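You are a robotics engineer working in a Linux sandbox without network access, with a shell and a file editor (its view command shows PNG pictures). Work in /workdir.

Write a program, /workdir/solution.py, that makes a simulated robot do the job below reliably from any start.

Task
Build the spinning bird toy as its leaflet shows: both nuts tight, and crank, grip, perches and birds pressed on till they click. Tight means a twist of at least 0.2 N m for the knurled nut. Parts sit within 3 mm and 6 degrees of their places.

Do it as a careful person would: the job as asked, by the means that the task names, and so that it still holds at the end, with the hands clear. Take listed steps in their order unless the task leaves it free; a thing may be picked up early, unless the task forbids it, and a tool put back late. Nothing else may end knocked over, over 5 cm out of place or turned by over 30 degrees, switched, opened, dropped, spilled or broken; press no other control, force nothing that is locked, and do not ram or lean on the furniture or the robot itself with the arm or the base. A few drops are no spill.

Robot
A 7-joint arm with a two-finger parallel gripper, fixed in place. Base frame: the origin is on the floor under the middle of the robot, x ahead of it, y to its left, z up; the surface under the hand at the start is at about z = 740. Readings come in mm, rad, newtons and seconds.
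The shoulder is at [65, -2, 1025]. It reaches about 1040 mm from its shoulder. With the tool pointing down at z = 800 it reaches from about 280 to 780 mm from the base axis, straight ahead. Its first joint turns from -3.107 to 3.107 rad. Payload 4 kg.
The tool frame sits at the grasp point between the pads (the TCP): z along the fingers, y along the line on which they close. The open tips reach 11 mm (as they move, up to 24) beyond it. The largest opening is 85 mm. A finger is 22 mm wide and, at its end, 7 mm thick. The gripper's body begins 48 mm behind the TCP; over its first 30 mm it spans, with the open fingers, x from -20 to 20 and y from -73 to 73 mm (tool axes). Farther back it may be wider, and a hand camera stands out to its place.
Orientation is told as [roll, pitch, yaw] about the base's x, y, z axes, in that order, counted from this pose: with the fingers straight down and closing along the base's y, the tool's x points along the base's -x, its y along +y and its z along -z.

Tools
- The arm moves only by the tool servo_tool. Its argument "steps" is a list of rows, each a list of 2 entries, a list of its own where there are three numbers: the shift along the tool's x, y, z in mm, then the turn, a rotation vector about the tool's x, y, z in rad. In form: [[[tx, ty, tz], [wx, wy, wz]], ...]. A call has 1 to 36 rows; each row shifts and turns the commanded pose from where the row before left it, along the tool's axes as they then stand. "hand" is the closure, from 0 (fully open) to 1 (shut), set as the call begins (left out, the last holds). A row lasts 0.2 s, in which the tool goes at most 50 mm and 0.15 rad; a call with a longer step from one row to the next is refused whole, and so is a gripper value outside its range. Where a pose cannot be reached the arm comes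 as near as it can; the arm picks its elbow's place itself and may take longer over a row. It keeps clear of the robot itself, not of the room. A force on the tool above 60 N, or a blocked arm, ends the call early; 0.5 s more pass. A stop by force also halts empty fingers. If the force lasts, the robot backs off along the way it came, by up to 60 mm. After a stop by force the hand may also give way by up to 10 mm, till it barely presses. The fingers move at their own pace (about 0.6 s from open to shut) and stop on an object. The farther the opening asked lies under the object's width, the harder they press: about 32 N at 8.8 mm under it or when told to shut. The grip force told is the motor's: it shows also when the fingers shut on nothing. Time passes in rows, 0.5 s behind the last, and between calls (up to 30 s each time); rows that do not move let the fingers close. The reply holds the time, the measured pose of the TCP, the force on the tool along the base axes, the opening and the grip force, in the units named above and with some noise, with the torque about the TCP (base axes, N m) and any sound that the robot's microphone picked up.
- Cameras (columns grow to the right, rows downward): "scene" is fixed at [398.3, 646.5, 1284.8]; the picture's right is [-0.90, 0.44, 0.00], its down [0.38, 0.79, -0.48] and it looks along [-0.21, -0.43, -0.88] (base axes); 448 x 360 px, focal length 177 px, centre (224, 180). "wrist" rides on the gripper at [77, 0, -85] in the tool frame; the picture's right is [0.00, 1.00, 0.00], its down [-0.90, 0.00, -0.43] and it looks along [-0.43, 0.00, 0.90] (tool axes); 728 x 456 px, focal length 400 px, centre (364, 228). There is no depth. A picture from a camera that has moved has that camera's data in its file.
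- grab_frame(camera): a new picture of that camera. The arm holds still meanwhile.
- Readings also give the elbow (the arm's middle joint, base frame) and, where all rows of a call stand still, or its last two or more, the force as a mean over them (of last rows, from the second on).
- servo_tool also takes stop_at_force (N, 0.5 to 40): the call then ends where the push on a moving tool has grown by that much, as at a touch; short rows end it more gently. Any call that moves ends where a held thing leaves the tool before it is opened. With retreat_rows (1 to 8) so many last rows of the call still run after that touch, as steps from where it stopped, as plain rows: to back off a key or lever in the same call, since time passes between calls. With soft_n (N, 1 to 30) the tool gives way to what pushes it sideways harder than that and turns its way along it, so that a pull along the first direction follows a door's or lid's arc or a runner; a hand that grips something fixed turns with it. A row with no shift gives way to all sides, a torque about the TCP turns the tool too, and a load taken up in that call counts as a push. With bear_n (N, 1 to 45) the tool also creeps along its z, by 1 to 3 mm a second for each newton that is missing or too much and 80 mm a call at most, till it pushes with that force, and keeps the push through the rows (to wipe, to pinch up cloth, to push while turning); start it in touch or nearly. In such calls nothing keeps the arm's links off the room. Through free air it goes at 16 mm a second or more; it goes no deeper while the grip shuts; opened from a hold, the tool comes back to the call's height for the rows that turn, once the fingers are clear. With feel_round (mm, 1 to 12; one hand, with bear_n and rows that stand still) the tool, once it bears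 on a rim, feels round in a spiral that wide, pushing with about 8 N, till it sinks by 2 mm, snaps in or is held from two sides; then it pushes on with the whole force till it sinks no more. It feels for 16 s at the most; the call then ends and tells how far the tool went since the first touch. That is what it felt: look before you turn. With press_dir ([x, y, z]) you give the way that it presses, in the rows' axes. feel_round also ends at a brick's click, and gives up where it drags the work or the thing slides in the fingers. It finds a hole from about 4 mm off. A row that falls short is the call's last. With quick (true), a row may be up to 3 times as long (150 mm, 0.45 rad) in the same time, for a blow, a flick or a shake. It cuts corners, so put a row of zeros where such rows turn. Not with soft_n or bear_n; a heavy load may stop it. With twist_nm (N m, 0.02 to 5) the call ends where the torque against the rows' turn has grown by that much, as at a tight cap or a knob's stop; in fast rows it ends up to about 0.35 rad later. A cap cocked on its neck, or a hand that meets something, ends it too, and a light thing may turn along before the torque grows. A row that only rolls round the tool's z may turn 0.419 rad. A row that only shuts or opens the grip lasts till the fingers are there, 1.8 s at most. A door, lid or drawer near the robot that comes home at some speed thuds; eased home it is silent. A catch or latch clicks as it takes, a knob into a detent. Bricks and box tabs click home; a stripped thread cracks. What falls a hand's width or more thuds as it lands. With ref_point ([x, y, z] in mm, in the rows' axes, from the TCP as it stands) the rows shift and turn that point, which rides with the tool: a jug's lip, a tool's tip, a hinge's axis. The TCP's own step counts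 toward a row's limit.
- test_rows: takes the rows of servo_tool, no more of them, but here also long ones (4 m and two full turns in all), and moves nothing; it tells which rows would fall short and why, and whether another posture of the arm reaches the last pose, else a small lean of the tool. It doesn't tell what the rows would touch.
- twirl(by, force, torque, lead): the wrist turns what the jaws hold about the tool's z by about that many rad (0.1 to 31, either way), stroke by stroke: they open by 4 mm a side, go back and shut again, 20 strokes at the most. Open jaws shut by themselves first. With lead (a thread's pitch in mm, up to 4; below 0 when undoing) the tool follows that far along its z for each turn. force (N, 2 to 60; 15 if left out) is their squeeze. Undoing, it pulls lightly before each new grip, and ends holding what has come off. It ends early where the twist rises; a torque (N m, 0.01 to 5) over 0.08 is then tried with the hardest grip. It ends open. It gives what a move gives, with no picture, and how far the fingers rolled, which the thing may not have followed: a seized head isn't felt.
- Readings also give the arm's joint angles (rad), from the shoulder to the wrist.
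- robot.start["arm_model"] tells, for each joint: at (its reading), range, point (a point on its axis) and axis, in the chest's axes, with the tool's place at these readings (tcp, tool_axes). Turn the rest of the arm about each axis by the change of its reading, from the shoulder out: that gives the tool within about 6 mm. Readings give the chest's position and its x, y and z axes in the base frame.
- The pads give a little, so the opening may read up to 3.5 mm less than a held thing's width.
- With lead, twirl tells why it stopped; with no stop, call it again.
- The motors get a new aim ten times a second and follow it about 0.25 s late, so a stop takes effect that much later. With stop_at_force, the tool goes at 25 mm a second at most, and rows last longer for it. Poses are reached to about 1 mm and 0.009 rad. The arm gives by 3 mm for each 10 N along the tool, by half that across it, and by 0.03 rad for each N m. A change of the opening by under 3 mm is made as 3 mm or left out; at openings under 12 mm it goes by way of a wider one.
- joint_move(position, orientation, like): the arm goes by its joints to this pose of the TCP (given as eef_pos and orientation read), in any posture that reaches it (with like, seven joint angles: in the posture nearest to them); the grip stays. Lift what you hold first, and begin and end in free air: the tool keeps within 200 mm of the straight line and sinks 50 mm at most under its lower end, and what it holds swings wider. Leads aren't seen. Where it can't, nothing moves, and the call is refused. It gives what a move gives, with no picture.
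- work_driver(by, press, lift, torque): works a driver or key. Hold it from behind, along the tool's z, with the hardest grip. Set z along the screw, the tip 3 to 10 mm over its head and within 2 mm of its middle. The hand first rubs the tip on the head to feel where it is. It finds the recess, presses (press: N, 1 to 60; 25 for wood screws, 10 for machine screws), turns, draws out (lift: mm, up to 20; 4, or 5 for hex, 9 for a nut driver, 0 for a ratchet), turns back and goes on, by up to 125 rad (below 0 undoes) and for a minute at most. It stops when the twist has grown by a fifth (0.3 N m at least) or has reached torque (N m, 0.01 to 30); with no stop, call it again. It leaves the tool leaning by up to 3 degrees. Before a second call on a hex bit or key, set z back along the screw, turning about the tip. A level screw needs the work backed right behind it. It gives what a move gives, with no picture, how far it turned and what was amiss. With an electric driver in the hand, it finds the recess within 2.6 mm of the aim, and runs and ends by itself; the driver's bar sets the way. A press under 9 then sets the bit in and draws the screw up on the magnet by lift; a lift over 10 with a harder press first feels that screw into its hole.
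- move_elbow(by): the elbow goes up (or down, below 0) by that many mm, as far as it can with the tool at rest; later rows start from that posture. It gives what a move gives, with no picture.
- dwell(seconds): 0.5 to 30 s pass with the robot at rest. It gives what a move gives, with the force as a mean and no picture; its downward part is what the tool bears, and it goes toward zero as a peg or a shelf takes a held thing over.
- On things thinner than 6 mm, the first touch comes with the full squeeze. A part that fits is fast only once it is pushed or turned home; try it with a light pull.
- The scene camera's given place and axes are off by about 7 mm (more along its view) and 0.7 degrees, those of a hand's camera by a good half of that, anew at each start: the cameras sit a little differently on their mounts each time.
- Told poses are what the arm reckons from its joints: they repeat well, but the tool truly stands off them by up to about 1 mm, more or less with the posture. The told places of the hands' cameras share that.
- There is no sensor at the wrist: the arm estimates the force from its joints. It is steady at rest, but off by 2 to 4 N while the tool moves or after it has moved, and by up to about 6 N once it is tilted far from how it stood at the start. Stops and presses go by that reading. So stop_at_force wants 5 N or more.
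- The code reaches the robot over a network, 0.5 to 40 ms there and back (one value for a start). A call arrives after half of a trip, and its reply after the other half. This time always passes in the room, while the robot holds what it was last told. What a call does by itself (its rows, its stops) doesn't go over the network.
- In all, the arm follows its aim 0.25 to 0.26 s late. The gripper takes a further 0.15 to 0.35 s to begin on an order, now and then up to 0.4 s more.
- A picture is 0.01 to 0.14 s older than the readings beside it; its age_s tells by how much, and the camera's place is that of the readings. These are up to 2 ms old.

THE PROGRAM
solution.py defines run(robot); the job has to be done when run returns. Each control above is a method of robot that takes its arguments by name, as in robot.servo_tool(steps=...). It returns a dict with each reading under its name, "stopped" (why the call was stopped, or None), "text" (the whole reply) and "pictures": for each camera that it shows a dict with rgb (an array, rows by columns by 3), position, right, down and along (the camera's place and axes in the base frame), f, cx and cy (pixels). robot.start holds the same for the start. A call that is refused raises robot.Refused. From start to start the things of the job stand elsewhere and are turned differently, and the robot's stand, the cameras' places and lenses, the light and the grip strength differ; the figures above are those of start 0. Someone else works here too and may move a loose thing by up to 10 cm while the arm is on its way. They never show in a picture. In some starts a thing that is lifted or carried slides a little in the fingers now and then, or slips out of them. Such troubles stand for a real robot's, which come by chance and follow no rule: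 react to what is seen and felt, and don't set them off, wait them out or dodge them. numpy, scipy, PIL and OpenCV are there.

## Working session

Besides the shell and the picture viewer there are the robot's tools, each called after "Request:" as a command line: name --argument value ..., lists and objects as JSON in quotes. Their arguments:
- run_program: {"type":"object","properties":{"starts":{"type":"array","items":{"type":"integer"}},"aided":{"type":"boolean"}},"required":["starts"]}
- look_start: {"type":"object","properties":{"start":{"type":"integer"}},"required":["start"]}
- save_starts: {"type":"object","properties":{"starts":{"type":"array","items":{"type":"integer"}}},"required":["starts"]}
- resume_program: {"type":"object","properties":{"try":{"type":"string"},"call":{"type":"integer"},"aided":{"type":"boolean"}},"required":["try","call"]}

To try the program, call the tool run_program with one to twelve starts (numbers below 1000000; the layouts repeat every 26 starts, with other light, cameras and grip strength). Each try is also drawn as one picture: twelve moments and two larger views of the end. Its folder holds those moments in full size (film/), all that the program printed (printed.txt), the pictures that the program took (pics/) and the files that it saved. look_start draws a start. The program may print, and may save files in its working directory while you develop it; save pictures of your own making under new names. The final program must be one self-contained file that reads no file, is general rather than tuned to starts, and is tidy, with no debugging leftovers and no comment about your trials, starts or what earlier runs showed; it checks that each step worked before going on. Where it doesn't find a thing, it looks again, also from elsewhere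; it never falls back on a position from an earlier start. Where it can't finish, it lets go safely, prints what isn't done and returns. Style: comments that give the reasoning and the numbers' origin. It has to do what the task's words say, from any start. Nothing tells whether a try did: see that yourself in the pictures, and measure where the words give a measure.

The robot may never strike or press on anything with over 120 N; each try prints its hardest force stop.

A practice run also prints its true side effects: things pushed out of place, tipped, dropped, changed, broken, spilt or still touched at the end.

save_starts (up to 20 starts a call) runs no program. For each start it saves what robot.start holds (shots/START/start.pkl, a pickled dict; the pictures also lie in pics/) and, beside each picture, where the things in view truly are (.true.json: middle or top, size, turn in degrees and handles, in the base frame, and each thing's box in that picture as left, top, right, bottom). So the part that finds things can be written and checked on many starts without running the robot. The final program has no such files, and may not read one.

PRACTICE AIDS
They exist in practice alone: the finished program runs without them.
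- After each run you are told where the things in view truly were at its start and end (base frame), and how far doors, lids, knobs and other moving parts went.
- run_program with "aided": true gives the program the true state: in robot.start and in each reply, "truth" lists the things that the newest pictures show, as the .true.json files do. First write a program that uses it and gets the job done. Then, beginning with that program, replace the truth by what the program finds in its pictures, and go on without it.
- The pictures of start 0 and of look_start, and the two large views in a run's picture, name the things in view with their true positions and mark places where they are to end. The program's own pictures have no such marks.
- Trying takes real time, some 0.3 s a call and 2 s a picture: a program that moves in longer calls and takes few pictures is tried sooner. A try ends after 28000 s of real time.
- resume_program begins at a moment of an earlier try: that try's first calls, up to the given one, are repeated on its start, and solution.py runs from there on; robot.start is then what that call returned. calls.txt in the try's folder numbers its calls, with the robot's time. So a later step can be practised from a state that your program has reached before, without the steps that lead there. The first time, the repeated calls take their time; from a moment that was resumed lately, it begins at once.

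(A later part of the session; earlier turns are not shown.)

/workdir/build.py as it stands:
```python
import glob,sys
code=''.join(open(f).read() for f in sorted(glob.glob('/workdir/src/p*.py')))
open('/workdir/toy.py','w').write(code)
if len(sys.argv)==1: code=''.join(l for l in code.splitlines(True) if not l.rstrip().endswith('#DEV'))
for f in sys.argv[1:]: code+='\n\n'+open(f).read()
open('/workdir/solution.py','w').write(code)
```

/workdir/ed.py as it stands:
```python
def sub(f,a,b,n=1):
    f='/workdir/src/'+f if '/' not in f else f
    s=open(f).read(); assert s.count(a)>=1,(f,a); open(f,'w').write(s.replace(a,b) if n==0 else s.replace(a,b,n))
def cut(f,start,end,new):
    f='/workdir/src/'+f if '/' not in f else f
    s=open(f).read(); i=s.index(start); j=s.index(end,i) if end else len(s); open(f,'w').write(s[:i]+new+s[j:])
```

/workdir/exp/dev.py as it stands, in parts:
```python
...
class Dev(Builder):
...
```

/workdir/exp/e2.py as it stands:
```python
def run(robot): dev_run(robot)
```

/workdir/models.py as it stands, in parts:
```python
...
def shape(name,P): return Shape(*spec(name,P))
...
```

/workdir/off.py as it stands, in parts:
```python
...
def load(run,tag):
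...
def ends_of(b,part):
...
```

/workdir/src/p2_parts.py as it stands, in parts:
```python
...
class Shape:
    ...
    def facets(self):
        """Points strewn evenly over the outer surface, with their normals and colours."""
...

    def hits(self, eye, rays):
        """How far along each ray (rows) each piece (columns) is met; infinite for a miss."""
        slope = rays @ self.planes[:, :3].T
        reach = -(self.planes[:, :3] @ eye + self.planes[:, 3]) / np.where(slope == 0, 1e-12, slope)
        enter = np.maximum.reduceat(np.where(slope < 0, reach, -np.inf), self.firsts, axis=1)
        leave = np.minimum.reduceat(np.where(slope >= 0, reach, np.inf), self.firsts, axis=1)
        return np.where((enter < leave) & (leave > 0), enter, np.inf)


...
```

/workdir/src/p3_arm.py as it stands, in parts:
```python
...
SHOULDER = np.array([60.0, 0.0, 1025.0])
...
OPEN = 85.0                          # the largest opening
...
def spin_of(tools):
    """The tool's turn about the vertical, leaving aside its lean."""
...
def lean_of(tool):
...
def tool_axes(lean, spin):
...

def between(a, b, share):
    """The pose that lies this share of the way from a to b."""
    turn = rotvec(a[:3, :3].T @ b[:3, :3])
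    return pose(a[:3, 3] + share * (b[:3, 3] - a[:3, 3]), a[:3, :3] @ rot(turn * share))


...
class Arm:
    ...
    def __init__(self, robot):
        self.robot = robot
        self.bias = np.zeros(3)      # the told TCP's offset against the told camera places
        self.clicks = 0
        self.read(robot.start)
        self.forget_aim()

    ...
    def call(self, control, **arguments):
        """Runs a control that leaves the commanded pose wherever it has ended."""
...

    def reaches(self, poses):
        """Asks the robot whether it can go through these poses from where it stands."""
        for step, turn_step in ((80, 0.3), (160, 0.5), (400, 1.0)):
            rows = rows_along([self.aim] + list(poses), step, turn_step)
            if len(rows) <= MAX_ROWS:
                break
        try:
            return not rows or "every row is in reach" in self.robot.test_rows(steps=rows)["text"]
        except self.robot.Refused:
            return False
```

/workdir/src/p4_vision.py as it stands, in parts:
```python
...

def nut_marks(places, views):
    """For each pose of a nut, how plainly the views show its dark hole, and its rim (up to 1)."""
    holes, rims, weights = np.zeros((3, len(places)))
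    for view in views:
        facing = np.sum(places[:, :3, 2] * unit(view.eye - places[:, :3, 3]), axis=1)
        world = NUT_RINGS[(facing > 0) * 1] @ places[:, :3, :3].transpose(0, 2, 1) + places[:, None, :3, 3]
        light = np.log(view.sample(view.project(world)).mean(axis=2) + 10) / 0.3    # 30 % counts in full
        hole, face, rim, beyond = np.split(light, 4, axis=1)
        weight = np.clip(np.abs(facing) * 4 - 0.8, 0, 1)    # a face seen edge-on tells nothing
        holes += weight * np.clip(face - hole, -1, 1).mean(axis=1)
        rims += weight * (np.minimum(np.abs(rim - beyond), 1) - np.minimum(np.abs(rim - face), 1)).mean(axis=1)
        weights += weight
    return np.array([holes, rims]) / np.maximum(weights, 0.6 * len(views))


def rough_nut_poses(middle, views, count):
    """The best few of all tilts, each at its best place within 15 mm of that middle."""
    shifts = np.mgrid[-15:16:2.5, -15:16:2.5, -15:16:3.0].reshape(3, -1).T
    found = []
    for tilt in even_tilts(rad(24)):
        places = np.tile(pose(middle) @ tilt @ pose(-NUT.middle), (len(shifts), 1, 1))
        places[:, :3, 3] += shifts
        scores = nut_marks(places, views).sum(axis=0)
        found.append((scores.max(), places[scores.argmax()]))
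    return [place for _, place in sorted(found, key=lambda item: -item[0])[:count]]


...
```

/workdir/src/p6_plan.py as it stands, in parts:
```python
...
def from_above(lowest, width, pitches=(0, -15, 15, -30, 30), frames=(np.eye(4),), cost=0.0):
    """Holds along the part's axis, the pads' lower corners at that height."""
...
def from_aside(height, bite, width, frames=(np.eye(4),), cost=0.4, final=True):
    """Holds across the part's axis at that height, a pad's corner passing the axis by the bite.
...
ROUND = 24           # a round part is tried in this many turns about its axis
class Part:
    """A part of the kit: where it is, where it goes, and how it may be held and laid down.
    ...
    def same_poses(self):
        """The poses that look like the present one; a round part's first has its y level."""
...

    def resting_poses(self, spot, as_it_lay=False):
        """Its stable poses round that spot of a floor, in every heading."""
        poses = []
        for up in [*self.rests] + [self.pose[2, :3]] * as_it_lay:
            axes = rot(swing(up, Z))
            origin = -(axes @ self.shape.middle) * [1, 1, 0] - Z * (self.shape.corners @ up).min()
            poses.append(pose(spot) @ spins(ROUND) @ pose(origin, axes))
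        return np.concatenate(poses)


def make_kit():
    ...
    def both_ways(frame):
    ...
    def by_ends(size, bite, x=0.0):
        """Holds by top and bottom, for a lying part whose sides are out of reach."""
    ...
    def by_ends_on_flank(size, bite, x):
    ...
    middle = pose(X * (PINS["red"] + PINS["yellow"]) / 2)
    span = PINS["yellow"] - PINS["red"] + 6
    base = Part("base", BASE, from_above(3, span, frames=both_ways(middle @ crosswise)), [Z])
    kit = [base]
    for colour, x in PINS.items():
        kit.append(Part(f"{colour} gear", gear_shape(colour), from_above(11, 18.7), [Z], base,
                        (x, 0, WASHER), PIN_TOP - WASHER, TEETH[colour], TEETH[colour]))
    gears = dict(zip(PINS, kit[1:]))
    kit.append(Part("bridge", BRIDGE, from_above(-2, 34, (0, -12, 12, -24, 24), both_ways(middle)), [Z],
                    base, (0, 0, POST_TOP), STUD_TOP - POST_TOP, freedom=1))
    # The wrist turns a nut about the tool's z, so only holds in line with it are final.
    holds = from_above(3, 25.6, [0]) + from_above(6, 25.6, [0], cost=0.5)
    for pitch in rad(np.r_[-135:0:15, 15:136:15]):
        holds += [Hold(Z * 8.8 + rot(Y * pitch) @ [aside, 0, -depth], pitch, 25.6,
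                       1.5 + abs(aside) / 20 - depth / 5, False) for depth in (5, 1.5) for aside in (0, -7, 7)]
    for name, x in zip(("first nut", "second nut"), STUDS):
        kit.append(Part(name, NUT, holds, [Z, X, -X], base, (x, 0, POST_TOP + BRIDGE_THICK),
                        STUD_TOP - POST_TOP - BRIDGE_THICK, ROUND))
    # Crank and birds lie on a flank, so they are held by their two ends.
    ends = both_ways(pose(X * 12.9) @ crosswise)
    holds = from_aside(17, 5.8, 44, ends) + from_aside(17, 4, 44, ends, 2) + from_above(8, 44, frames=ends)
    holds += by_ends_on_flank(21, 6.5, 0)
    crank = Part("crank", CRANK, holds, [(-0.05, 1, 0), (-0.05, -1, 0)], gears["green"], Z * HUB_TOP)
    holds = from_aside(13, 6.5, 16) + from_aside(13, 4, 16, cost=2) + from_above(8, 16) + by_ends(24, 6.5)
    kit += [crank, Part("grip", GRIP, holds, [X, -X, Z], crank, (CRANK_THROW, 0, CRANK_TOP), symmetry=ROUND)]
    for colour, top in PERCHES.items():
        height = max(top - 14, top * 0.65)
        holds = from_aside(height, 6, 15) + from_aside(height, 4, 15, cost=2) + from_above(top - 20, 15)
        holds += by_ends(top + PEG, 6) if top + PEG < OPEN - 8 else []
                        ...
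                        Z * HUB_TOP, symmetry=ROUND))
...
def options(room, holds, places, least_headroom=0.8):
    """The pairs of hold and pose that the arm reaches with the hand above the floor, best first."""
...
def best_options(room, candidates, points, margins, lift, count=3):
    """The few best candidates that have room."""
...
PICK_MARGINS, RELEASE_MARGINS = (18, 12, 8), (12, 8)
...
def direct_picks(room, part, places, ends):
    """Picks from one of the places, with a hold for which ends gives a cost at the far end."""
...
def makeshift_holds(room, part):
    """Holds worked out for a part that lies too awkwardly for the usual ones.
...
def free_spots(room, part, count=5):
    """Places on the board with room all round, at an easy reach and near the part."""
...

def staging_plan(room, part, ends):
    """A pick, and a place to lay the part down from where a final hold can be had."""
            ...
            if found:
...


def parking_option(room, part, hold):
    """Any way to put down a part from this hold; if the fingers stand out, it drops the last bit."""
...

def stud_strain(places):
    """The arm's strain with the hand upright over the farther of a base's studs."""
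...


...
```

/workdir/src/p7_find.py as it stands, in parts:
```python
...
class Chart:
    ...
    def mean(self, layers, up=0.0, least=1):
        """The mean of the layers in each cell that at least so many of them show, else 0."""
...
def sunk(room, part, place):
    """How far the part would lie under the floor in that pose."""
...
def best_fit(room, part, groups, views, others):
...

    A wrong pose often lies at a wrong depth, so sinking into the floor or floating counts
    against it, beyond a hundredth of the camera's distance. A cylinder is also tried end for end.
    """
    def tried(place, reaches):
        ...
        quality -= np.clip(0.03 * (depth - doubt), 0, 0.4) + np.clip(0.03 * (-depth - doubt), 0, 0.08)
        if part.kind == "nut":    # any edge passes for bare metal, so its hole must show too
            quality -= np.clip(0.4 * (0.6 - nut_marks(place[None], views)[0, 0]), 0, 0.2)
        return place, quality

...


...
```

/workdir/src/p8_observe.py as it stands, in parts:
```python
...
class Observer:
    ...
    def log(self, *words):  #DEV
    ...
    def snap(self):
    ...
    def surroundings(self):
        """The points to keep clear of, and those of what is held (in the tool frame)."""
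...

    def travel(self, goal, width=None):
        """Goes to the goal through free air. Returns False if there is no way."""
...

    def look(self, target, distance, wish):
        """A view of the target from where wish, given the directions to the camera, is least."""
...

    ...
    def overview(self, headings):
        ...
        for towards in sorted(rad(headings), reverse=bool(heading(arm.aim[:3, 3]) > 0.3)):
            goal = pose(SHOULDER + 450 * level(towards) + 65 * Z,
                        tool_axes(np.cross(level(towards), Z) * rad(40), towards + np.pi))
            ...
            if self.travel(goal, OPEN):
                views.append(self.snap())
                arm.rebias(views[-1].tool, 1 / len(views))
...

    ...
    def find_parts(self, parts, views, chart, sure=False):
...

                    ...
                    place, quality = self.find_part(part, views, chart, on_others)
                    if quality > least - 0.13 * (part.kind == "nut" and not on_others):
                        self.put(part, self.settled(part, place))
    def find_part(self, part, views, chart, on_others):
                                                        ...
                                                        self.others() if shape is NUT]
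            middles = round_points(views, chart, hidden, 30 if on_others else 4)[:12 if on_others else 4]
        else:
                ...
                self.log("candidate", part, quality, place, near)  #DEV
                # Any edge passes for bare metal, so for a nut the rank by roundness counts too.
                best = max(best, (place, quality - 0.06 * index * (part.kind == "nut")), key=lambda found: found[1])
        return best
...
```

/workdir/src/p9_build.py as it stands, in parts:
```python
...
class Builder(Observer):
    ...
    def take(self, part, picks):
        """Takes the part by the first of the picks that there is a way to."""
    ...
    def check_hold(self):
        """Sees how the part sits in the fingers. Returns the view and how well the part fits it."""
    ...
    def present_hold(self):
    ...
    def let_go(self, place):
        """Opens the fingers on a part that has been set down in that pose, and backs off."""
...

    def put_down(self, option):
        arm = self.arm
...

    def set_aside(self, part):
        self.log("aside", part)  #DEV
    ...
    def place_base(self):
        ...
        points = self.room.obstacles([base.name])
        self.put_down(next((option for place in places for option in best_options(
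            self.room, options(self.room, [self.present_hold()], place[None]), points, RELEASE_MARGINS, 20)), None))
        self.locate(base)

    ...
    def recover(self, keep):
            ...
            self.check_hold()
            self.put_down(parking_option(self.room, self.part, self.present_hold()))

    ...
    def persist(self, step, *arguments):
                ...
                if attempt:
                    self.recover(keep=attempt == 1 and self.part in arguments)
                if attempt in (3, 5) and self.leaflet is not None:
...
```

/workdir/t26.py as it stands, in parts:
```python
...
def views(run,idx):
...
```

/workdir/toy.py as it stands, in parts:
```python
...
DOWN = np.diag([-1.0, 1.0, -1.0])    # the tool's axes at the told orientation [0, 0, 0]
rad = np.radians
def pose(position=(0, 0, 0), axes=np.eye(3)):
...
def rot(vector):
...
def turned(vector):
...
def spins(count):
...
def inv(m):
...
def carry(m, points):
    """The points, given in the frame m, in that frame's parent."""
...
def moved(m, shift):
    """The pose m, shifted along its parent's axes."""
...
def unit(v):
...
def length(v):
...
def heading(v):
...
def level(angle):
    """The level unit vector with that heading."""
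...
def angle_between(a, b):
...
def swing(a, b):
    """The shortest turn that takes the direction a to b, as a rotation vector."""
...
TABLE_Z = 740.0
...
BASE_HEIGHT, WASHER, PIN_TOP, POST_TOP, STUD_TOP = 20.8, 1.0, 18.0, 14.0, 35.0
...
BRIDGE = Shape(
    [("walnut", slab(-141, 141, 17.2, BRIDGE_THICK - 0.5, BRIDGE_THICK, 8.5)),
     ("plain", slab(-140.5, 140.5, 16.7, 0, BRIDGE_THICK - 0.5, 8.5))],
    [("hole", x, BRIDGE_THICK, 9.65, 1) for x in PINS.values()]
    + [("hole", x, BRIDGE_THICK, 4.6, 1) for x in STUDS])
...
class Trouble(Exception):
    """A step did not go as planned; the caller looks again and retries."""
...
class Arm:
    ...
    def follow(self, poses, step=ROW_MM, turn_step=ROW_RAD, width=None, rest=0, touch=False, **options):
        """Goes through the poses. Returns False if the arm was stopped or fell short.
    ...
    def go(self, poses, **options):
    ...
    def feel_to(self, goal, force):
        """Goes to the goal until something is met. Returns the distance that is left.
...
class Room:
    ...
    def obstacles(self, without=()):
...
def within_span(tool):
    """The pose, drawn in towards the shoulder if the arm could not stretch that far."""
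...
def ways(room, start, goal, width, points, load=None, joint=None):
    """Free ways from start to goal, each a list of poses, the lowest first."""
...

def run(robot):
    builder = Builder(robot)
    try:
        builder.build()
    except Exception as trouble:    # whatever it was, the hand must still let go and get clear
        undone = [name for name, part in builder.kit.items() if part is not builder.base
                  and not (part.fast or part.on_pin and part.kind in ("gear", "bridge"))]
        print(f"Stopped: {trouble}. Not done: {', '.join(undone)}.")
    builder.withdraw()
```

```bash
cd /workdir && python3 pv.py 019_start144 130,131,138,139,140,142 70 3 3; sed -n '/^2[0-9][0-9][0-9] /p' runs/019_start144/log.txt | cut -c1-150 | grep -v candidate | head -30
```

```text
2000 twirl pos [1.6 1.2 0.5] F [ 0.4 -1.5  1.8] w 38.0  ['fingers rolled: 15.533', 'strokes: 6']
2073 twirl pos [0.7 0.7 3.1] F [-0.1  0.5 -0.1] w 36.0  ['fingers rolled: 15.708', 'strokes: 6']
2146 twirl pos [0.3 0.5 3.5] F [-0.6 -1.5  1. ] w 36.0  ['fingers rolled: 15.708', 'strokes: 6']
2219 twirl pos [0.5 1.7 4.2] F [-0.6 -1.5  0.8] w 36.0  ['fingers rolled: 15.708', 'strokes: 6']
2292 twirl pos [0.7 1.1 4.6] F [-1.  -1.1  1.1] w 36.0  ['fingers rolled: 15.708', 'strokes: 6']
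2352 twirl pos [1.5 0.7 3.8] F [-0.9  0.8  1.2] w 36.0  ['fingers rolled: 12.566', 'strokes: 5']
2365 inspect second nut q0.30 at [700 228 800] d [ 0.8  0.2 -0.4] [-0.2 -0.1 10.9] tilt 1.0 pics [116, 117] 
2365 TROUBLE the second nut is not on its pin None
2378 measure base q0.79 at [598 302 778] d [ 0.9  0.2 -0.1] [ 0.1 -0.1  0.1] tilt 1.2 pics [118, 119, 120] 
2408 measure second nut q0.61 at [700 236 777] d [  1.5  -7.6 -10.4] [83.4  8.5  8.4] tilt 96.3 pics [130, 131] 
2408 plan second nut 2 []
2408 awkward second nut 0
2408 aside yellow perch
2442 measure yellow perch q0.73 at [696 159 787] d [-0.1 -0.1 -0.4] [-0.2 -0.3  7.6] tilt 0.3 pics [132, 133] 
2447 pregrasp yellow perch q0.87 at [697 159 787] d [ 0.2  0.1 -0.1] [  -0.3   -0.  -135. ] tilt 0.2 pics [134] 
2450 closed yellow perch 14.8 [0.49 0.  ] [-0.6 -0.2  1.6]
2450 hold yellow perch q0.86 at [697 160 788] d [-0.9 -0.4 -0.2] [ 0.3 -0.7 -0. ] tilt 0.9 pics [135] 
2452 hold yellow perch q0.88 at [697 160 814] d [-0.  -0.1 -0.1] [ 0.1  0.  -0. ] tilt 0.9 pics [136] 
2456 hold yellow perch q0.90 at [340 493 808] d [ 0.  -0.  -0.1] [-0. -0. -0.] tilt 0.3 pics [137] 
2468 measure second nut q0.91 at [703 241 775] d [ 5.3 16.5 -3.1] [153.9 -27.2  49.2] tilt 82.4 pics [138, 139] 
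2468 plan second nut 2 []
2468 awkward second nut 0
2468 TROUBLE there is no room to work with the second nut None
2504 measure second nut q0.47 at [704 239 776] d [-0.5 -0.8 -0.1] [ 9.4 32.4  7.9] tilt 75.0 pics [140, 141] 
2516 measure second nut q0.52 at [706 242 778] d [2.5 1.6 3.6] [24.3 22.5 -1.4] tilt 89.4 pics [140, 141, 142, 143] 
2516 plan second nut 2 []
2516 awkward second nut 0
2516 TROUBLE there is no room to work with the second nut None
```

View /workdir/v/s.png

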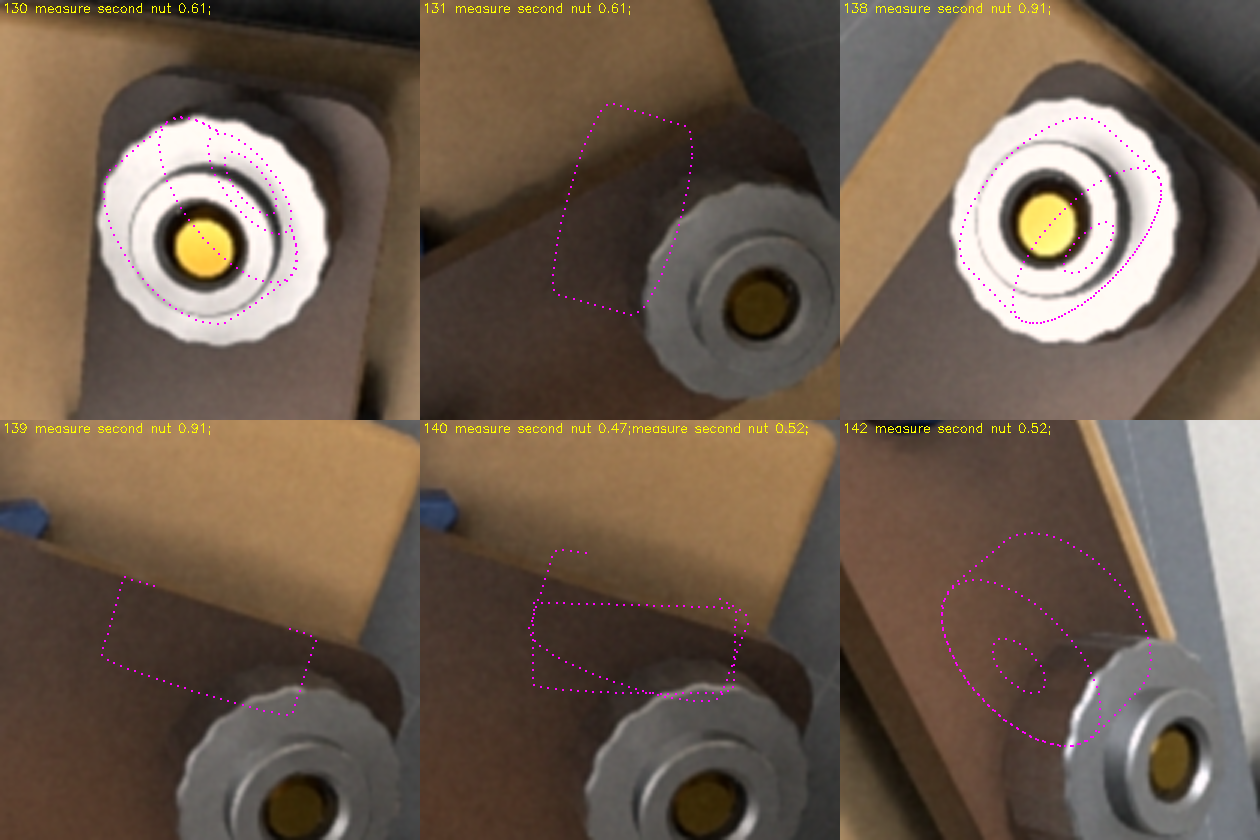

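```bash
cd /workdir && python3 - <<'E'
from ed import *
sub('p2_parts.py','''    def hits(self, eye, rays):''','''    def contains(self, points):
        """Which of the points lie over 1 mm deep in a piece."""
        heights = points @ self.planes[:, :3].T + self.planes[:, 3]
        return np.maximum.reduceat(heights, self.firsts, axis=1).min(axis=1) < -1

    def hits(self, eye, rays):''')
sub('p7_find.py','''    A wrong pose often lies at a wrong depth, so sinking into the floor or floating counts
    against it, beyond a hundredth of the camera's distance. A cylinder is also tried end for end.''','''    A wrong pose often lies at a wrong depth, so it counts against a pose to lie in another part,
    or to sink or float by over a hundredth of its distance. A cylinder is also tried end for end.''')
sub('p7_find.py','''        if part.kind == "nut":    # any edge passes for bare metal, so its hole must show too
            quality -= np.clip(0.4 * (0.6 - nut_marks(place[None], views)[0, 0]), 0, 0.2)
''','''        for shape, other in others:
            if length(carry(other, shape.middle) - place[:3, 3]) < shape.radius + 2 * part.shape.radius:
                quality -= min(shape.contains(carry(inv(other) @ place, part.shape.facets[0])).mean(), 0.3)
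        if part.kind == "nut":    # any edge passes for bare metal; a true nut's marks add up to 1.3 or more
            quality -= np.clip(0.3 * (1.3 - nut_marks(place[None], views)[0]), 0, 0.2)
''')
sub('p4_vision.py','''its dark hole, and its rim (up to 1)."""
    holes, rims, weights = np.zeros((3, len(places)))''','''its dark hole and its rim: up to 1 each."""
    marks, weights = np.zeros((2, len(places)))''')
sub('p4_vision.py','''        holes += weight * np.clip(face - hole, -1, 1).mean(axis=1)
        rims += weight * (np.minimum(np.abs(rim - beyond), 1) - np.minimum(np.abs(rim - face), 1)).mean(axis=1)
        weights += weight
    return np.array([holes, rims]) / np.maximum(weights, 0.6 * len(views))''','''        steps = np.clip([face - hole, np.abs(rim - beyond), -np.abs(rim - face)], -1, 1)
        marks, weights = marks + weight * steps.sum(axis=0).mean(axis=1), weights + weight
    return marks / np.maximum(weights, 0.6 * len(views))''')
sub('p4_vision.py','nut_marks(places, views).sum(axis=0)','nut_marks(places, views)')
sub('p8_observe.py','if quality > least - 0.13 * (part.kind == "nut" and not on_others):','if quality > least:')
sub('p8_observe.py','''                # Any edge passes for bare metal, so for a nut the rank by roundness counts too.
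                best = max(best, (place, quality - 0.06 * index * (part.kind == "nut")), key=lambda found: found[1])''','''                best = max(best, (place, quality), key=lambda found: found[1])''')
sub('p8_observe.py','[:12 if on_others else 4]','[:12 if on_others else 6]')

# planner
sub('p6_plan.py','''    def resting_poses(self, spot, as_it_lay=False):
        """Its stable poses round that spot of a floor, in every heading."""
        poses = []
        for up in [*self.rests] + [self.pose[2, :3]] * as_it_lay:
            axes = rot(swing(up, Z))
''','''    def resting_poses(self, spot, ups=None):
        """Its stable poses round that spot of a floor, in every heading. A perch is not stood up."""
        poses = []
        for up in ups or [up for up in self.rests if self.kind != "perch" or up[2] == 0]:
            axes = rot(swing(up, Z))
''')
sub('p6_plan.py','''    holds += by_ends_on_flank(21, 6.5, 0)
''','''    holds += by_ends_on_flank(21, 6.5, 0) + from_above(6, 18.2, frames=spins(2))
''')
sub('p6_plan.py','''    holds = from_aside(13, 6.5, 16) + from_aside(13, 4, 16, cost=2) + from_above(8, 16) + by_ends(24, 6.5)
''','''    holds = from_aside(17, 6.5, 16) + from_aside(15, 4, 16, cost=2) + from_above(8, 16)
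    holds += by_ends(24, 6.5) + from_aside(5, 6.5, 16, cost=1, final=False)
''')
cut('p6_plan.py','def staging_plan','def stud_strain','''def put_downs(room, part, holds, spot, ends):
    """For each hold, the best way to lay the part down at the spot so that one of the ends can follow."""
    points, places, onward, puts = room.obstacles([part.name]), [], {}, {}
    for place in part.resting_poses(spot):
        found = options(room, list(ends), place @ spins(min(part.symmetry, 4)))
        if found:
            places.append(place)
            onward[place.tobytes()] = min(option.cost + ends[option.hold] for option in found)
    for hold in holds if places else ():
        candidates = options(room, [hold], np.array(places), 0.3)
        for option in candidates:
            option.cost += onward[option.place.tobytes()] - hold.cost
        candidates.sort(key=lambda option: option.cost)
        for put in best_options(room, candidates, points, RELEASE_MARGINS, 20, 1):
            puts[hold] = put
    return puts


def staging_plan(room, part, holds, places, ends):
    """A pick, and a way to lay the part down from where one of the ends can be had.

    If need be the part drops the last 5 mm, or is laid down twice, as to turn a nut over.
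    """
    def costs(puts):
        return {hold: put.cost for hold, put in puts.items()}

    usable = {option.hold for option in options(room, holds, places)}
    holds, spots = [hold for hold in holds if hold in usable], free_spots(room, part)
    for twice, drop, spot in itertools.product((False, True), (0, 5), spots if holds else ()):
        nexts = costs(put_downs(room, part, part.holds, spot, ends)) if twice else ends
        puts = put_downs(room, part, holds, spot + Z * drop, nexts)
        for pick in direct_picks(room, part, places, costs(puts)):
            if direct_picks(room, part, moved(puts[pick.hold].place, -Z * drop) @ spins(part.symmetry), nexts):
                return pick, puts[pick.hold]
    return None


def parking_options(room, part, hold):
    """Ways to put down a part from this hold: at rest, from a little higher, or as it lay before."""
    points, spots, before = room.obstacles([part.name]), free_spots(room, part), [part.pose[2, :3]]
    for drop, ups in ((0, None), (4, None), (8, None), (1, before), (15, None), (8, before)):
        for spot in spots:
            candidates = options(room, [hold], part.resting_poses(spot + Z * drop, ups), 0.3)
            yield from best_options(room, candidates, points, RELEASE_MARGINS, 20, 1)


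''')

f='p9_build.py'
cut(f,'    def put_down(self, option):','    def set_aside','''    def put_down(self, planned=()):
        """Puts the held part down in one of the planned ways, or else in any way."""
        arm = self.arm
        for option in itertools.chain(planned, parking_options(self.room, self.part, self.present_hold())):
            if self.travel(moved(option.place @ inv(self.held), Z * 20)):
                break
        else:
            raise Trouble(f"there is no way to put the {self.part.name} down")
        self.check_hold()
        goal = option.place @ inv(self.held)
        arm.go([moved(goal, Z * 7)])
        arm.feel_to(moved(goal, -Z * 0.5), 6)
        self.opening = option.opening
        self.let_go(arm.tool @ self.held)

    def move_part(self, part, ends):
        """Lays the part down in a free place, if it can be so that one of the holds can be had there."""
        room, usual = self.room, (part.holds, part.same_poses())
        plan = staging_plan(room, part, *usual, ends)
        if plan is None:
            makeshift = makeshift_holds(room, part), part.pose[None]
            plan = staging_plan(room, part, *makeshift, ends)
            self.log("awkward", part, len(makeshift[0]), plan is not None)  #DEV
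        if plan:
            self.take(part, [plan[0]])
            self.put_down([plan[1]])
            return True
        for holds, places in (usual, makeshift):
            picks = direct_picks(room, part, places, dict.fromkeys(holds, 0))
            if picks:
                self.take(part, picks)
                self.put_down()
                return True
        return False

''')
sub(f,'''        self.put_down(next((option for place in places for option in best_options(
            self.room, options(self.room, [self.present_hold()], place[None]), points, RELEASE_MARGINS, 20)), None))
''','''        self.put_down(option for place in places for option in best_options(
            self.room, options(self.room, [self.present_hold()], place[None]), points, RELEASE_MARGINS, 20))
''')
sub(f,"self.put_down(parking_option(self.room, self.part, self.present_hold()))","self.put_down()")
sub(f,"keep=attempt == 1 and self.part in arguments","keep=attempt == 1 and self.part in arguments and self.hold.final")
E
python3 build.py exp/dev.py exp/e2.py
cat > t28.py <<'E'
# can the planner deal with every stable attitude of every part?
from off import *
import sys
def stable(shape):
    pts=shape.corners; h=ConvexHull(pts); c=shape.centroid; out=[]
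    eq=np.unique(np.round(h.equations,2),axis=0)
    for e in eq:
        n=unit(e[:3]); d=pts@n; sup=pts[d>d.max()-0.35]; R=rot(swing(n,Z)); s2=(sup@R.T)[:,:2]; c2=(R@c)[:2]
        try: hh=ConvexHull(s2)
        except Exception: continue
        m=-(hh.equations[:,:2]@c2+hh.equations[:,2]).max()
        if m>0.8 and all(angle_between(-n,o[0])>0.3 for o in out): out.append((-n,m))
    return out
for name in sys.argv[2:]:
    name=name.replace('_',' '); b=load(sys.argv[1],name.replace(' ','_')); p=b.kit[name]; ends=ends_of(b,p); spot=free_spots(b.room,p)[1]
    ups=[u for u,m in stable(p.shape)] if p.symmetry<ROUND else [Z,-Z,X]
    for up in ups:
      for k in (0,7):
        b.put(p,p.resting_poses(spot,[up])[k]); steps=[]; t=time.process_time()
        for _ in range(4):
            if direct_picks(b.room,p,p.same_poses(),ends): steps.append('FINAL'); break
            plan=staging_plan(b.room,p,p.holds,p.same_poses(),ends); tag='usual'
            if not plan: H=makeshift_holds(b.room,p); plan=staging_plan(b.room,p,H,p.pose[None],ends); tag=f'makeshift({len(H)})'
            if not plan: steps.append(tag+' NONE'); break
            d=sunk(b.room,p,plan[1].place); steps.append(f'{tag} w{plan[0].hold.width:.0f} c{plan[0].hold.cost:.1f} drop{-d:.0f} up{plan[1].place[2,:3].round(1)}'); b.put(p,moved(plan[1].place,Z*d))
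        print(name,len(ends),up.round(2),steps,f'{time.process_time()-t:.0f}s',flush=True)
E
export OMP_NUM_THREADS=1; python3 t28.py 019_start131 first_nut crank grip blue_perch > o1.txt 2>&1 & python3 t28.py 019_start131 blue_bird red_gear bridge > o2.txt 2>&1; wait; cat o1.txt o2.txt
```

```text
Still running in the background as job /tmp/bash_jobs.1000/d7b32d0fd5dd (pid 7069).
```

```bash
cd /workdir && cat o1.txt o2.txt; ps aux | grep t28 | head
```

```text
first nut 2 [0. 0. 1.] ['FINAL'] 0s
first nut 2 [0. 0. 1.] ['FINAL'] 0s
first nut 2 [-0. -0. -1.] ['usual w26 c1.6 drop5 up[1. 0. 0.]', 'usual w26 c1.6 drop-0 up[-0.  0.  1.]', 'FINAL'] 21s
first nut 2 [-0. -0. -1.] ['usual w26 c1.6 drop5 up[1. 0. 0.]', 'usual w26 c1.6 drop-0 up[-0.  0.  1.]', 'FINAL'] 22s
first nut 2 [1. 0. 0.] ['usual w26 c1.2 drop-0 up[-0.  0.  1.]', 'FINAL'] 1s
first nut 2 [1. 0. 0.] ['usual w26 c1.6 drop-0 up[-0.  0.  1.]', 'FINAL'] 1s
crank 36 [1.   0.02 0.  ] ['makeshift(275) NONE'] 95s
crank 36 [1.   0.02 0.  ] ['makeshift(299) w18 c4.1 drop5 up[-0. -1.  0.]', 'FINAL'] 6s
crank 36 [ 0.28  0.03 -0.96] ['makeshift(261) w48 c4.4 drop5 up[-0.  1.  0.]', 'FINAL'] 6s
crank 36 [ 0.28  0.03 -0.96] ['makeshift(274) w48 c4.2 drop5 up[-0.  1.  0.]', 'FINAL'] 6s
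crank 36 [-0.08  1.    0.03] ['FINAL'] 0s
crank 36 [-0.08  1.    0.03] ['FINAL'] 0s
crank 36 [-0.08 -1.    0.03] ['FINAL'] 0s
crank 36 [-0.08 -1.    0.03] ['FINAL'] 0s
crank 36 [-0.41  0.41  0.81] ['FINAL'] 0s
crank 36 [-0.41  0.41  0.81] ['FINAL'] 0s
crank 36 [-0.41 -0.41  0.81] ['FINAL'] 0s
crank 36 [-0.41 -0.41  0.81] ['FINAL'] 0s
crank 36 [-0.46  0.05  0.89] ['FINAL'] 0s
crank 36 [-0.46  0.05  0.89] ['FINAL'] 0s
crank 36 [-0.93 -0.   -0.36] ['makeshift(451) w23 c5.0 drop0 up[-0.  1.  0.]', 'FINAL'] 3s
crank 36 [-0.93 -0.   -0.36] ['usual w21 c0.8 drop0 up[-0.  1.  0.]', 'FINAL'] 1s
crank 36 [-1. -0. -0.] ['FINAL'] 0s
crank 36 [-1. -0. -0.] ['usual w21 c0.8 drop0 up[-0.  1.  0.]', 'FINAL'] 1s
grip 11 [0. 0. 1.] ['FINAL'] 0s
grip 11 [0. 0. 1.] ['FINAL'] 0s
grip 11 [-0. -0. -1.] ['usual w16 c1.0 drop-0 up[-1.  0.  0.]', 'FINAL'] 1s
grip 11 [-0. -0. -1.] ['usual w16 c1.0 drop-0 up[-1.  0.  0.]', 'FINAL'] 1s
grip 11 [1. 0. 0.] ['FINAL'] 0s
grip 11 [1. 0. 0.] ['FINAL'] 0s
blue perch 13 [0. 0. 1.] ['FINAL'] 0s
blue perch 13 [0. 0. 1.] ['FINAL'] 0s
blue perch 13 [-0. -0. -1.] ['usual w15 c0.4 drop-0 up[-1.  0.  0.]', 'FINAL'] 1s
blue perch 13 [-0. -0. -1.] ['usual w15 c0.4 drop-0 up[-1.  0.  0.]', 'FINAL'] 1s
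blue perch 13 [1. 0. 0.] ['FINAL'] 0s
blue perch 13 [1. 0. 0.] ['FINAL'] 0s
blue bird 16 [0.81 0.   0.59] ['makeshift(277) NONE'] 113s
blue bird 16 [0.81 0.   0.59] ['makeshift(260) w20 c6.1 drop0 up[0. 1. 0.]', 'FINAL'] 2s
blue bird 16 [ 0.09  0.   -1.  ] ['makeshift(263) NONE'] 115s
blue bird 16 [ 0.09  0.   -1.  ] ['makeshift(214) w27 c6.7 drop5 up[0. 1. 0.]', 'FINAL'] 4s
blue bird 16 [ 0.02  1.   -0.02] ['FINAL'] 0s
blue bird 16 [ 0.02  1.   -0.02] ['FINAL'] 0s
blue bird 16 [ 0.02 -1.   -0.02] ['FINAL'] 0s
blue bird 16 [ 0.02 -1.   -0.02] ['FINAL'] 0s
blue bird 16 [-0. -0.  1.] ['makeshift(313) w46 c3.6 drop0 up[ 0. -1.  0.]', 'FINAL'] 2s
blue bird 16 [-0. -0.  1.] ['FINAL'] 0s
blue bird 16 [-0.82 -0.09  0.56] ['makeshift(279) w33 c4.8 drop0 up[ 0. -1.  0.]', 'FINAL'] 2s
blue bird 16 [-0.82 -0.09  0.56] ['makeshift(279) w33 c5.5 drop0 up[ 0. -1.  0.]', 'FINAL'] 2s
red gear 5 [ 0.75  0.2  -0.63] ['makeshift(355) NONE'] 12s
red gear 5 [ 0.75  0.2  -0.63] ['makeshift(314) NONE'] 12s
red gear 5 [ 0.75 -0.2  -0.63] ['makeshift(358) NONE'] 13s
red gear 5 [ 0.75 -0.2  -0.63] ['makeshift(303) NONE'] 12s
red gear 5 [ 0.55  0.55 -0.63] ['makeshift(332) NONE'] 12s
red gear 5 [ 0.55  0.55 -0.63] ['makeshift(344) NONE'] 12s
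red gear 5 [ 0.55 -0.55 -0.63] ['makeshift(332) NONE'] 12s
red gear 5 [ 0.55 -0.55 -0.63] ['makeshift(323) NONE'] 11s
red gear 5 [ 0.2   0.75 -0.63] ['makeshift(323) NONE'] 11s
red gear 5 [ 0.2   0.75 -0.63] ['makeshift(353) NONE'] 12s
red gear 5 [ 0.2  -0.75 -0.63] ['makeshift(312) NONE'] 10s
red gear 5 [ 0.2  -0.75 -0.63] ['makeshift(334) NONE'] 10s
red gear 5 [-0. -0.  1.] ['FINAL'] 0s
red gear 5 [-0. -0.  1.] ['FINAL'] 0s
red gear 5 [-0. -0. -1.] ['makeshift(517) NONE'] 12s
red gear 5 [-0. -0. -1.] ['makeshift(517) NONE'] 12s
red gear 5 [-0.2   0.75 -0.63] ['makeshift(318) NONE'] 10s
red gear 5 [-0.2   0.75 -0.63] ['makeshift(349) NONE'] 10s
red gear 5 [-0.2  -0.75 -0.63] ['makeshift(306) NONE'] 10s
red gear 5 [-0.2  -0.75 -0.63] ['makeshift(353) NONE'] 11s
red gear 5 [-0.55  0.55 -0.63] ['makeshift(329) NONE'] 11s
red gear 5 [-0.55  0.55 -0.63] ['makeshift(306) NONE'] 11s
red gear 5 [-0.55 -0.55 -0.63] ['makeshift(314) NONE'] 10s
red gear 5 [-0.55 -0.55 -0.63] ['makeshift(327) NONE'] 11s
red gear 5 [-0.75  0.2  -0.63] ['makeshift(358) NONE'] 11s
red gear 5 [-0.75  0.2  -0.63] ['makeshift(305) NONE'] 11s
red gear 5 [-0.75 -0.2  -0.63] ['makeshift(356) NONE'] 12s
red gear 5 [-0.75 -0.2  -0.63] ['makeshift(310) NONE'] 11s
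bridge 10 [0.   1.   0.07] ['makeshift(2) NONE'] 2s
bridge 10 [0.   1.   0.07] ['makeshift(0) NONE'] 1s
bridge 10 [0. 0. 1.] ['makeshift(7) NONE'] 5s
bridge 10 [0. 0. 1.] ['makeshift(10) NONE'] 5s
bridge 10 [ 0.  0. -1.] ['makeshift(7) NONE'] 2s
bridge 10 [ 0.  0. -1.] ['makeshift(9) NONE'] 2s
bridge 10 [-0.   -1.    0.07] ['makeshift(0) NONE'] 1s
bridge 10 [-0.   -1.    0.07] ['makeshift(0) NONE'] 1s
agent     7095  0.0  0.0   4320  2624 ?        S    00:35   0:00 grep t28
```

```bash
cd /workdir && grep -l "left the tool\|slipped out" runs/01[69]*/log.txt | while read f; do echo $f; grep -B1 "TROUBLE.*\(left the tool\|slipped out\)" $f | cut -c1-110; done; python3 - <<'E'
from ed import *
cut('p6_plan.py','def put_downs','def parking_options','''def put_downs(room, part, holds, spot, ends, drop=0, tips=(0 * Z,)):
    """For each hold, the best way to lay the part down at the spot so that one of the ends can follow.

    It may be let go from the height of the drop, or tipped by one of these turns, to fall into place.
    Returns the options, and for each the pose in which the part comes to rest.
    """
    points, places, onward, puts = room.obstacles([part.name]), [], [], {}
    for rest in part.resting_poses(spot):
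        found = options(room, list(ends), rest @ spins(min(part.symmetry, 4)))
        for tip in tips if found else ():
            place = pose(spot) @ turned(tip) @ pose(-spot) @ rest
            places.append(moved(place, Z * (spot[2] + drop - carry(place, part.shape.corners)[:, 2].min())))
            onward.append((min(option.cost + ends[option.hold] for option in found), rest))
    onward = {place.tobytes(): entry for place, entry in zip(places, onward)}
    for hold in holds if places else ():
        candidates = options(room, [hold], np.array(places), 0.3)
        for option in candidates:
            option.cost += onward[option.place.tobytes()][0] - hold.cost
        candidates.sort(key=lambda option: option.cost)
        for put in best_options(room, candidates[:12], points, RELEASE_MARGINS, 20, 1):
            puts[hold] = put, onward[put.place.tobytes()][1]
    return puts


def staging_plan(room, part, holds, places, ends):
    """A pick, and a way to lay the part down from where one of the ends can be had.

    If need be the part is let fall a little, or is laid down twice, as to turn a nut over.
    """
    def costs(puts):
        return {hold: put.cost for hold, (put, _) in puts.items()}

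    usable = {option.hold for option in options(room, holds, places)}
    holds = sorted((hold for hold in holds if hold in usable), key=lambda hold: hold.cost)
    tipped = [level(towards) * rad(30) for towards in rad(np.arange(0, 360, 30))]
    spots = free_spots(room, part) if holds else []
    for twice, fall, count in ((False, {}, 5), (False, {"drop": 5}, 2), (False, {"tips": tipped}, 2),
                               (True, {}, 1), (True, {"drop": 5}, 1)):
        for spot in spots[:count]:
            nexts = costs(put_downs(room, part, part.holds, spot, ends)) if twice else ends
            puts = put_downs(room, part, holds, spot, nexts, **fall)
            for pick in direct_picks(room, part, places, costs(puts)):
                put, rest = puts[pick.hold]
                if direct_picks(room, part, rest @ spins(part.symmetry), nexts):
                    return pick, put
    return None


''')
sub('p6_plan.py','''    kit.append(Part("bridge", BRIDGE, from_above(-2, 34, (0, -12, 12, -24, 24), both_ways(middle)), [Z],
                    base, (0, 0, POST_TOP), STUD_TOP - POST_TOP, freedom=1))''','''    # In its cradle the bridge can be held deeper than when it lies flat.
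    holds = [hold for lowest, cost in ((-2, 0), (1.5, 1)) for hold in
             from_above(lowest, 34, (0, -12, 12, -24, 24), both_ways(middle), cost)]
    kit.append(Part("bridge", BRIDGE, holds, [Z], base, (0, 0, POST_TOP), STUD_TOP - POST_TOP, freedom=1))''')
E
python3 build.py exp/dev.py exp/e2.py
sed -i 's/b.put(p,moved(plan\[1\].place,Z\*d))/u=plan[1].place[2,:3]; r=min(p.rests,key=lambda r:angle_between(r,u)); q=plan[1].place@turned(swing(r,u)); b.put(p,moved(q,Z*sunk(b.room,p,q)))/; s/    for up in ups:/    if p.kind=="gear": ups=ups[:1]+ups[4:5]\n    if p.kind=="bridge": ups=[Z]\n    for up in ups:/' t28.py
export OMP_NUM_THREADS=1; timeout 500 python3 t28.py 019_start131 first_nut crank > o1.txt 2>&1 & timeout 500 python3 t28.py 019_start131 green_gear red_gear bridge blue_bird > o2.txt 2>&1; wait; cat o1.txt o2.txt | grep -v "\['FINAL"
```

```text
runs/016_start128/log.txt
237 hold bridge q0.91 at [386 -76 760] d [-0.5  0.1  0.9] [ 0.1 -0.2 -0.3] tilt 0.2 pics [57] tight 0.91 loose
239 TROUBLE the arm stopped short (stopped in row 4: the held thing left the tool; the commanded pose is now t
249 TROUBLE the bridge has slipped out None
runs/019_start133/log.txt
887 hold grip q0.87 at [870 -10 784] d [-0.1  0.  -0.1] [ 0.1 -0.3  0.1] tilt 89.5 pics [107] 
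892 TROUBLE the arm stopped short (stopped in row 23: the held thing left the tool; the commanded pose is now 
runs/019_start137/log.txt
956 hold grip q0.97 at [506 413 874] d [-2.5 -0.2  2.2] [  0.  -25.8  -0. ] tilt 2.4 pics [118] tight 0.72 loo
963 TROUBLE the arm stopped short (stopped in row 27: the held thing left the tool; the commanded pose is now 
runs/019_start139/log.txt
1482 hold grip q0.86 at [224 472 784] d [0.1 0.  0.1] [ 0.   0.2 -0. ] tilt 90.0 pics [195] 
1488 TROUBLE the arm stopped short (stopped in row 19: the held thing left the tool; the commanded pose is now
runs/019_start140/log.txt
858 hold crank q0.70 at [798 315 755] d [ 3.   1.8 -0.9] [ 0.7 -8.5 -1.6] tilt 124.1 pics [81] tight 0.40 loos
860 TROUBLE the arm stopped short (stopped in row 4: the held thing left the tool; the commanded pose is now t
runs/019_start144/log.txt
539 hold second nut q0.81 at [299 565 783] d [-0.  -0.   0.1] [-0.  -0.1  0. ] tilt 0.2 pics [86] 
542 TROUBLE the arm stopped short (stopped in row 5: the held thing left the tool; the commanded pose is now t
first nut 2 [-0. -0. -1.] ['usual w26 c1.6 drop5 up[-1.  0.  0.]', 'usual w26 c1.2 drop-0 up[-0.  0.  1.]', 'FINAL'] 8s
first nut 2 [-0. -0. -1.] ['usual w26 c1.6 drop5 up[-1.  0.  0.]', 'usual w26 c1.2 drop-0 up[-0.  0.  1.]', 'FINAL'] 8s
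first nut 2 [1. 0. 0.] ['usual w26 c1.2 drop-0 up[-0.  0.  1.]', 'FINAL'] 1s
first nut 2 [1. 0. 0.] ['usual w26 c1.6 drop-0 up[-0.  0.  1.]', 'FINAL'] 1s
crank 36 [1.   0.02 0.  ] ['makeshift(275) w18 c3.6 drop0 up[0.4 0.9 0.2]', 'FINAL'] 17s
crank 36 [1.   0.02 0.  ] ['makeshift(299) w18 c4.1 drop5 up[-0. -1.  0.]', 'FINAL'] 5s
crank 36 [ 0.28  0.03 -0.96] ['makeshift(261) w48 c4.4 drop5 up[-0.  1.  0.]', 'FINAL'] 5s
crank 36 [ 0.28  0.03 -0.96] ['makeshift(274) w48 c4.2 drop5 up[-0.  1.  0.]', 'FINAL'] 5s
crank 36 [-0.93 -0.   -0.36] ['makeshift(451) w23 c5.0 drop0 up[-0.  1.  0.]', 'FINAL'] 3s
crank 36 [-0.93 -0.   -0.36] ['usual w21 c0.8 drop0 up[-0.  1.  0.]', 'FINAL'] 1s
crank 36 [-1. -0. -0.] ['usual w21 c0.8 drop0 up[-0.  1.  0.]', 'FINAL'] 1s
green gear 5 [ 0.66  0.13 -0.74] ['makeshift(315) w70 c3.5 drop0 up[0.5 0.1 0.9]', 'FINAL'] 8s
green gear 5 [ 0.66  0.13 -0.74] ['makeshift(277) w70 c4.7 drop0 up[0.5 0.1 0.9]', 'FINAL'] 6s
red gear 5 [ 0.75  0.2  -0.63] ['makeshift(355) w54 c3.9 drop-0 up[0.5 0.  0.9]', 'FINAL'] 8s
red gear 5 [ 0.75  0.2  -0.63] ['makeshift(314) w49 c3.6 drop-0 up[0.5 0.  0.9]', 'FINAL'] 6s
red gear 5 [ 0.2   0.75 -0.63] ['makeshift(323) w54 c4.1 drop-0 up[-0.1  0.5  0.9]', 'FINAL'] 6s
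red gear 5 [ 0.2   0.75 -0.63] ['makeshift(353) w49 c3.5 drop-0 up[0.2 0.4 0.9]', 'FINAL'] 7s
blue bird 16 [0.81 0.   0.59] ['makeshift(277) w27 c3.8 drop-0 up[0.4 0.9 0.3]', 'FINAL'] 19s
blue bird 16 [0.81 0.   0.59] ['makeshift(260) w20 c6.1 drop0 up[0. 1. 0.]', 'FINAL'] 2s
blue bird 16 [ 0.09  0.   -1.  ] ['makeshift(263) w28 c4.9 drop-0 up[ 0.4 -0.9 -0.2]', 'FINAL'] 14s
blue bird 16 [ 0.09  0.   -1.  ] ['makeshift(214) w27 c6.7 drop5 up[0. 1. 0.]', 'FINAL'] 4s
blue bird 16 [-0. -0.  1.] ['makeshift(313) w46 c3.6 drop0 up[ 0. -1.  0.]', 'FINAL'] 2s
blue bird 16 [-0.82 -0.09  0.56] ['makeshift(279) w33 c4.8 drop0 up[ 0. -1.  0.]', 'FINAL'] 2s
blue bird 16 [-0.82 -0.09  0.56] ['makeshift(279) w33 c5.5 drop0 up[ 0. -1.  0.]', 'FINAL'] 2s
```

```bash
cd /workdir && python3 - <<'E'
from ed import *
sub('p3_arm.py','''def between(a, b, share):''','''def outlook(towards):
    """A pose higher than anything on the table, with the camera looking out in that direction."""
    return pose(SHOULDER + 450 * level(towards) + 65 * Z,
                tool_axes(np.cross(level(towards), Z) * rad(40), towards + np.pi))


def between(a, b, share):''')
sub('p3_arm.py','''    def reaches(self, poses):''','''    def is_twisted(self):
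        """Whether the posture has drifted from the one planned for: elbow up, wrist bent down."""
        return abs(self.joints[2]) > 1.0 or abs(self.joints[4]) > 1.5 or self.joints[5] < 0

    def untwist(self, towards):
        """Goes by the joints to the outlook in that direction; only for use high above the table."""
        goal = outlook(towards)
        angles = Rotation.from_matrix(goal[:3, :3] @ DOWN).as_euler("xyz")
        try:
            self.call("joint_move", position=goal[:3, 3].tolist(), orientation=angles.tolist(),
                      like=[towards, -0.1, 0, 2.0, 0, 0.5, 0])
        except self.robot.Refused:
            return False
        return True

    def reaches(self, poses):''')
cut('p8_observe.py','    def travel(self, goal, width=None):','    def look(self, target','''    def travel(self, goal, width=None, may_untwist=True):
        """Goes to the goal through free air. Returns False if there is no way."""
        arm, (points, load) = self.arm, self.surroundings()
        widths = [arm.width] if width is None else sorted([arm.width, width], reverse=True)
        out_of_reach = False
        for on_the_way in widths:    # where room is short, the fingers are at their narrower opening
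            for poses in ways(self.room, arm.aim, goal, on_the_way, points, load, arm.joints[6]):
                if not arm.reaches(poses):
                    self.log("refused", arm.joints, arm.why)  #DEV
                    out_of_reach = True
                    continue
                if on_the_way < arm.width:
                    arm.go([], width=width)
                late = on_the_way < (width or 0)
                arm.go(poses, width=None if late else width, rest=1)
                if late:
                    arm.go([], width=width)
                return True
        return out_of_reach and may_untwist and self.untwist() and self.travel(goal, width, False)

    def untwist(self):
        """Restores the arm's posture if it has drifted, high up. Returns whether it has done so."""
        arm = self.arm
        if not arm.is_twisted():
            return False
        towards, (points, load) = heading(arm.aim[:3, 3] - SHOULDER), self.surroundings()
        self.log("untwist", arm.joints)  #DEV
        # The wrist keeps its spin for now, as joint 7 may be near its end.
        high = outlook(towards)
        high[:3, :3] = tool_axes(lean_of(high), spin_of(arm.aim))
        for poses in itertools.islice(ways(self.room, arm.aim, high, arm.width, points, load, 0.0), 1):
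            arm.follow(poses, rest=1)
        done = arm.tool[2, 3] > TABLE_Z + 280 and arm.untwist(towards)
        self.log("untwisted", done, arm.joints)  #DEV
        return done

''')
cut('p8_observe.py','            goal = pose(SHOULDER + 450','                views.append(self.snap())','''            if (views or arm.untwist(towards)) and self.travel(outlook(towards), OPEN):
''')
sub('p3_arm.py','''            return not rows or "every row is in reach" in self.robot.test_rows(steps=rows)["text"]
''','''            self.why = self.robot.test_rows(steps=rows)["text"][:200] if rows else ""  #DEV
            return not rows or "every row is in reach" in self.robot.test_rows(steps=rows)["text"]
''')
sub('p3_arm.py','''        self.clicks = 0
''','''        self.clicks = 0
        self.why = ""  #DEV
''')
E
python3 - <<'E'
import pickle,glob,numpy as np
out=[]
for r,t in (('131','crank'),('131','red_bird'),('131','yellow_perch'),('140','red_gear'),('140','yellow_gear'),('134','grip'),('137','grip')):
    c=pickle.load(open(f'/workdir/runs/019_start{r}/ck_{t}.pkl','rb')); out.append((c['arm'][0].round(5).tolist(),c['q'].round(2).tolist()))
open('/workdir/exp/e5.py','w').write('CASES='+repr(out)+'''
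def run(robot):
    b=Dev(robot); a=b.arm; print(a.untwist(0.6),a.joints)
    for m,q in CASES:
        m=np.array(m); m[:3,:3]=Rotation.from_matrix(m[:3,:3]).as_matrix(); m[2,3]=max(m[2,3],960); m=within_span(m)
        try: a.call('joint_move',position=m[:3,3].tolist(),orientation=Rotation.from_matrix(m[:3,:3]@DOWN).as_euler('xyz').tolist(),like=q)
        except robot.Refused as e: print('setup refused',e); continue
        t=a.reply['time']; b.untwist(); print('  took',round(a.reply['time']-t))
''')
E
python3 build.py exp/dev.py exp/e5.py
```

```text
(no output)
```

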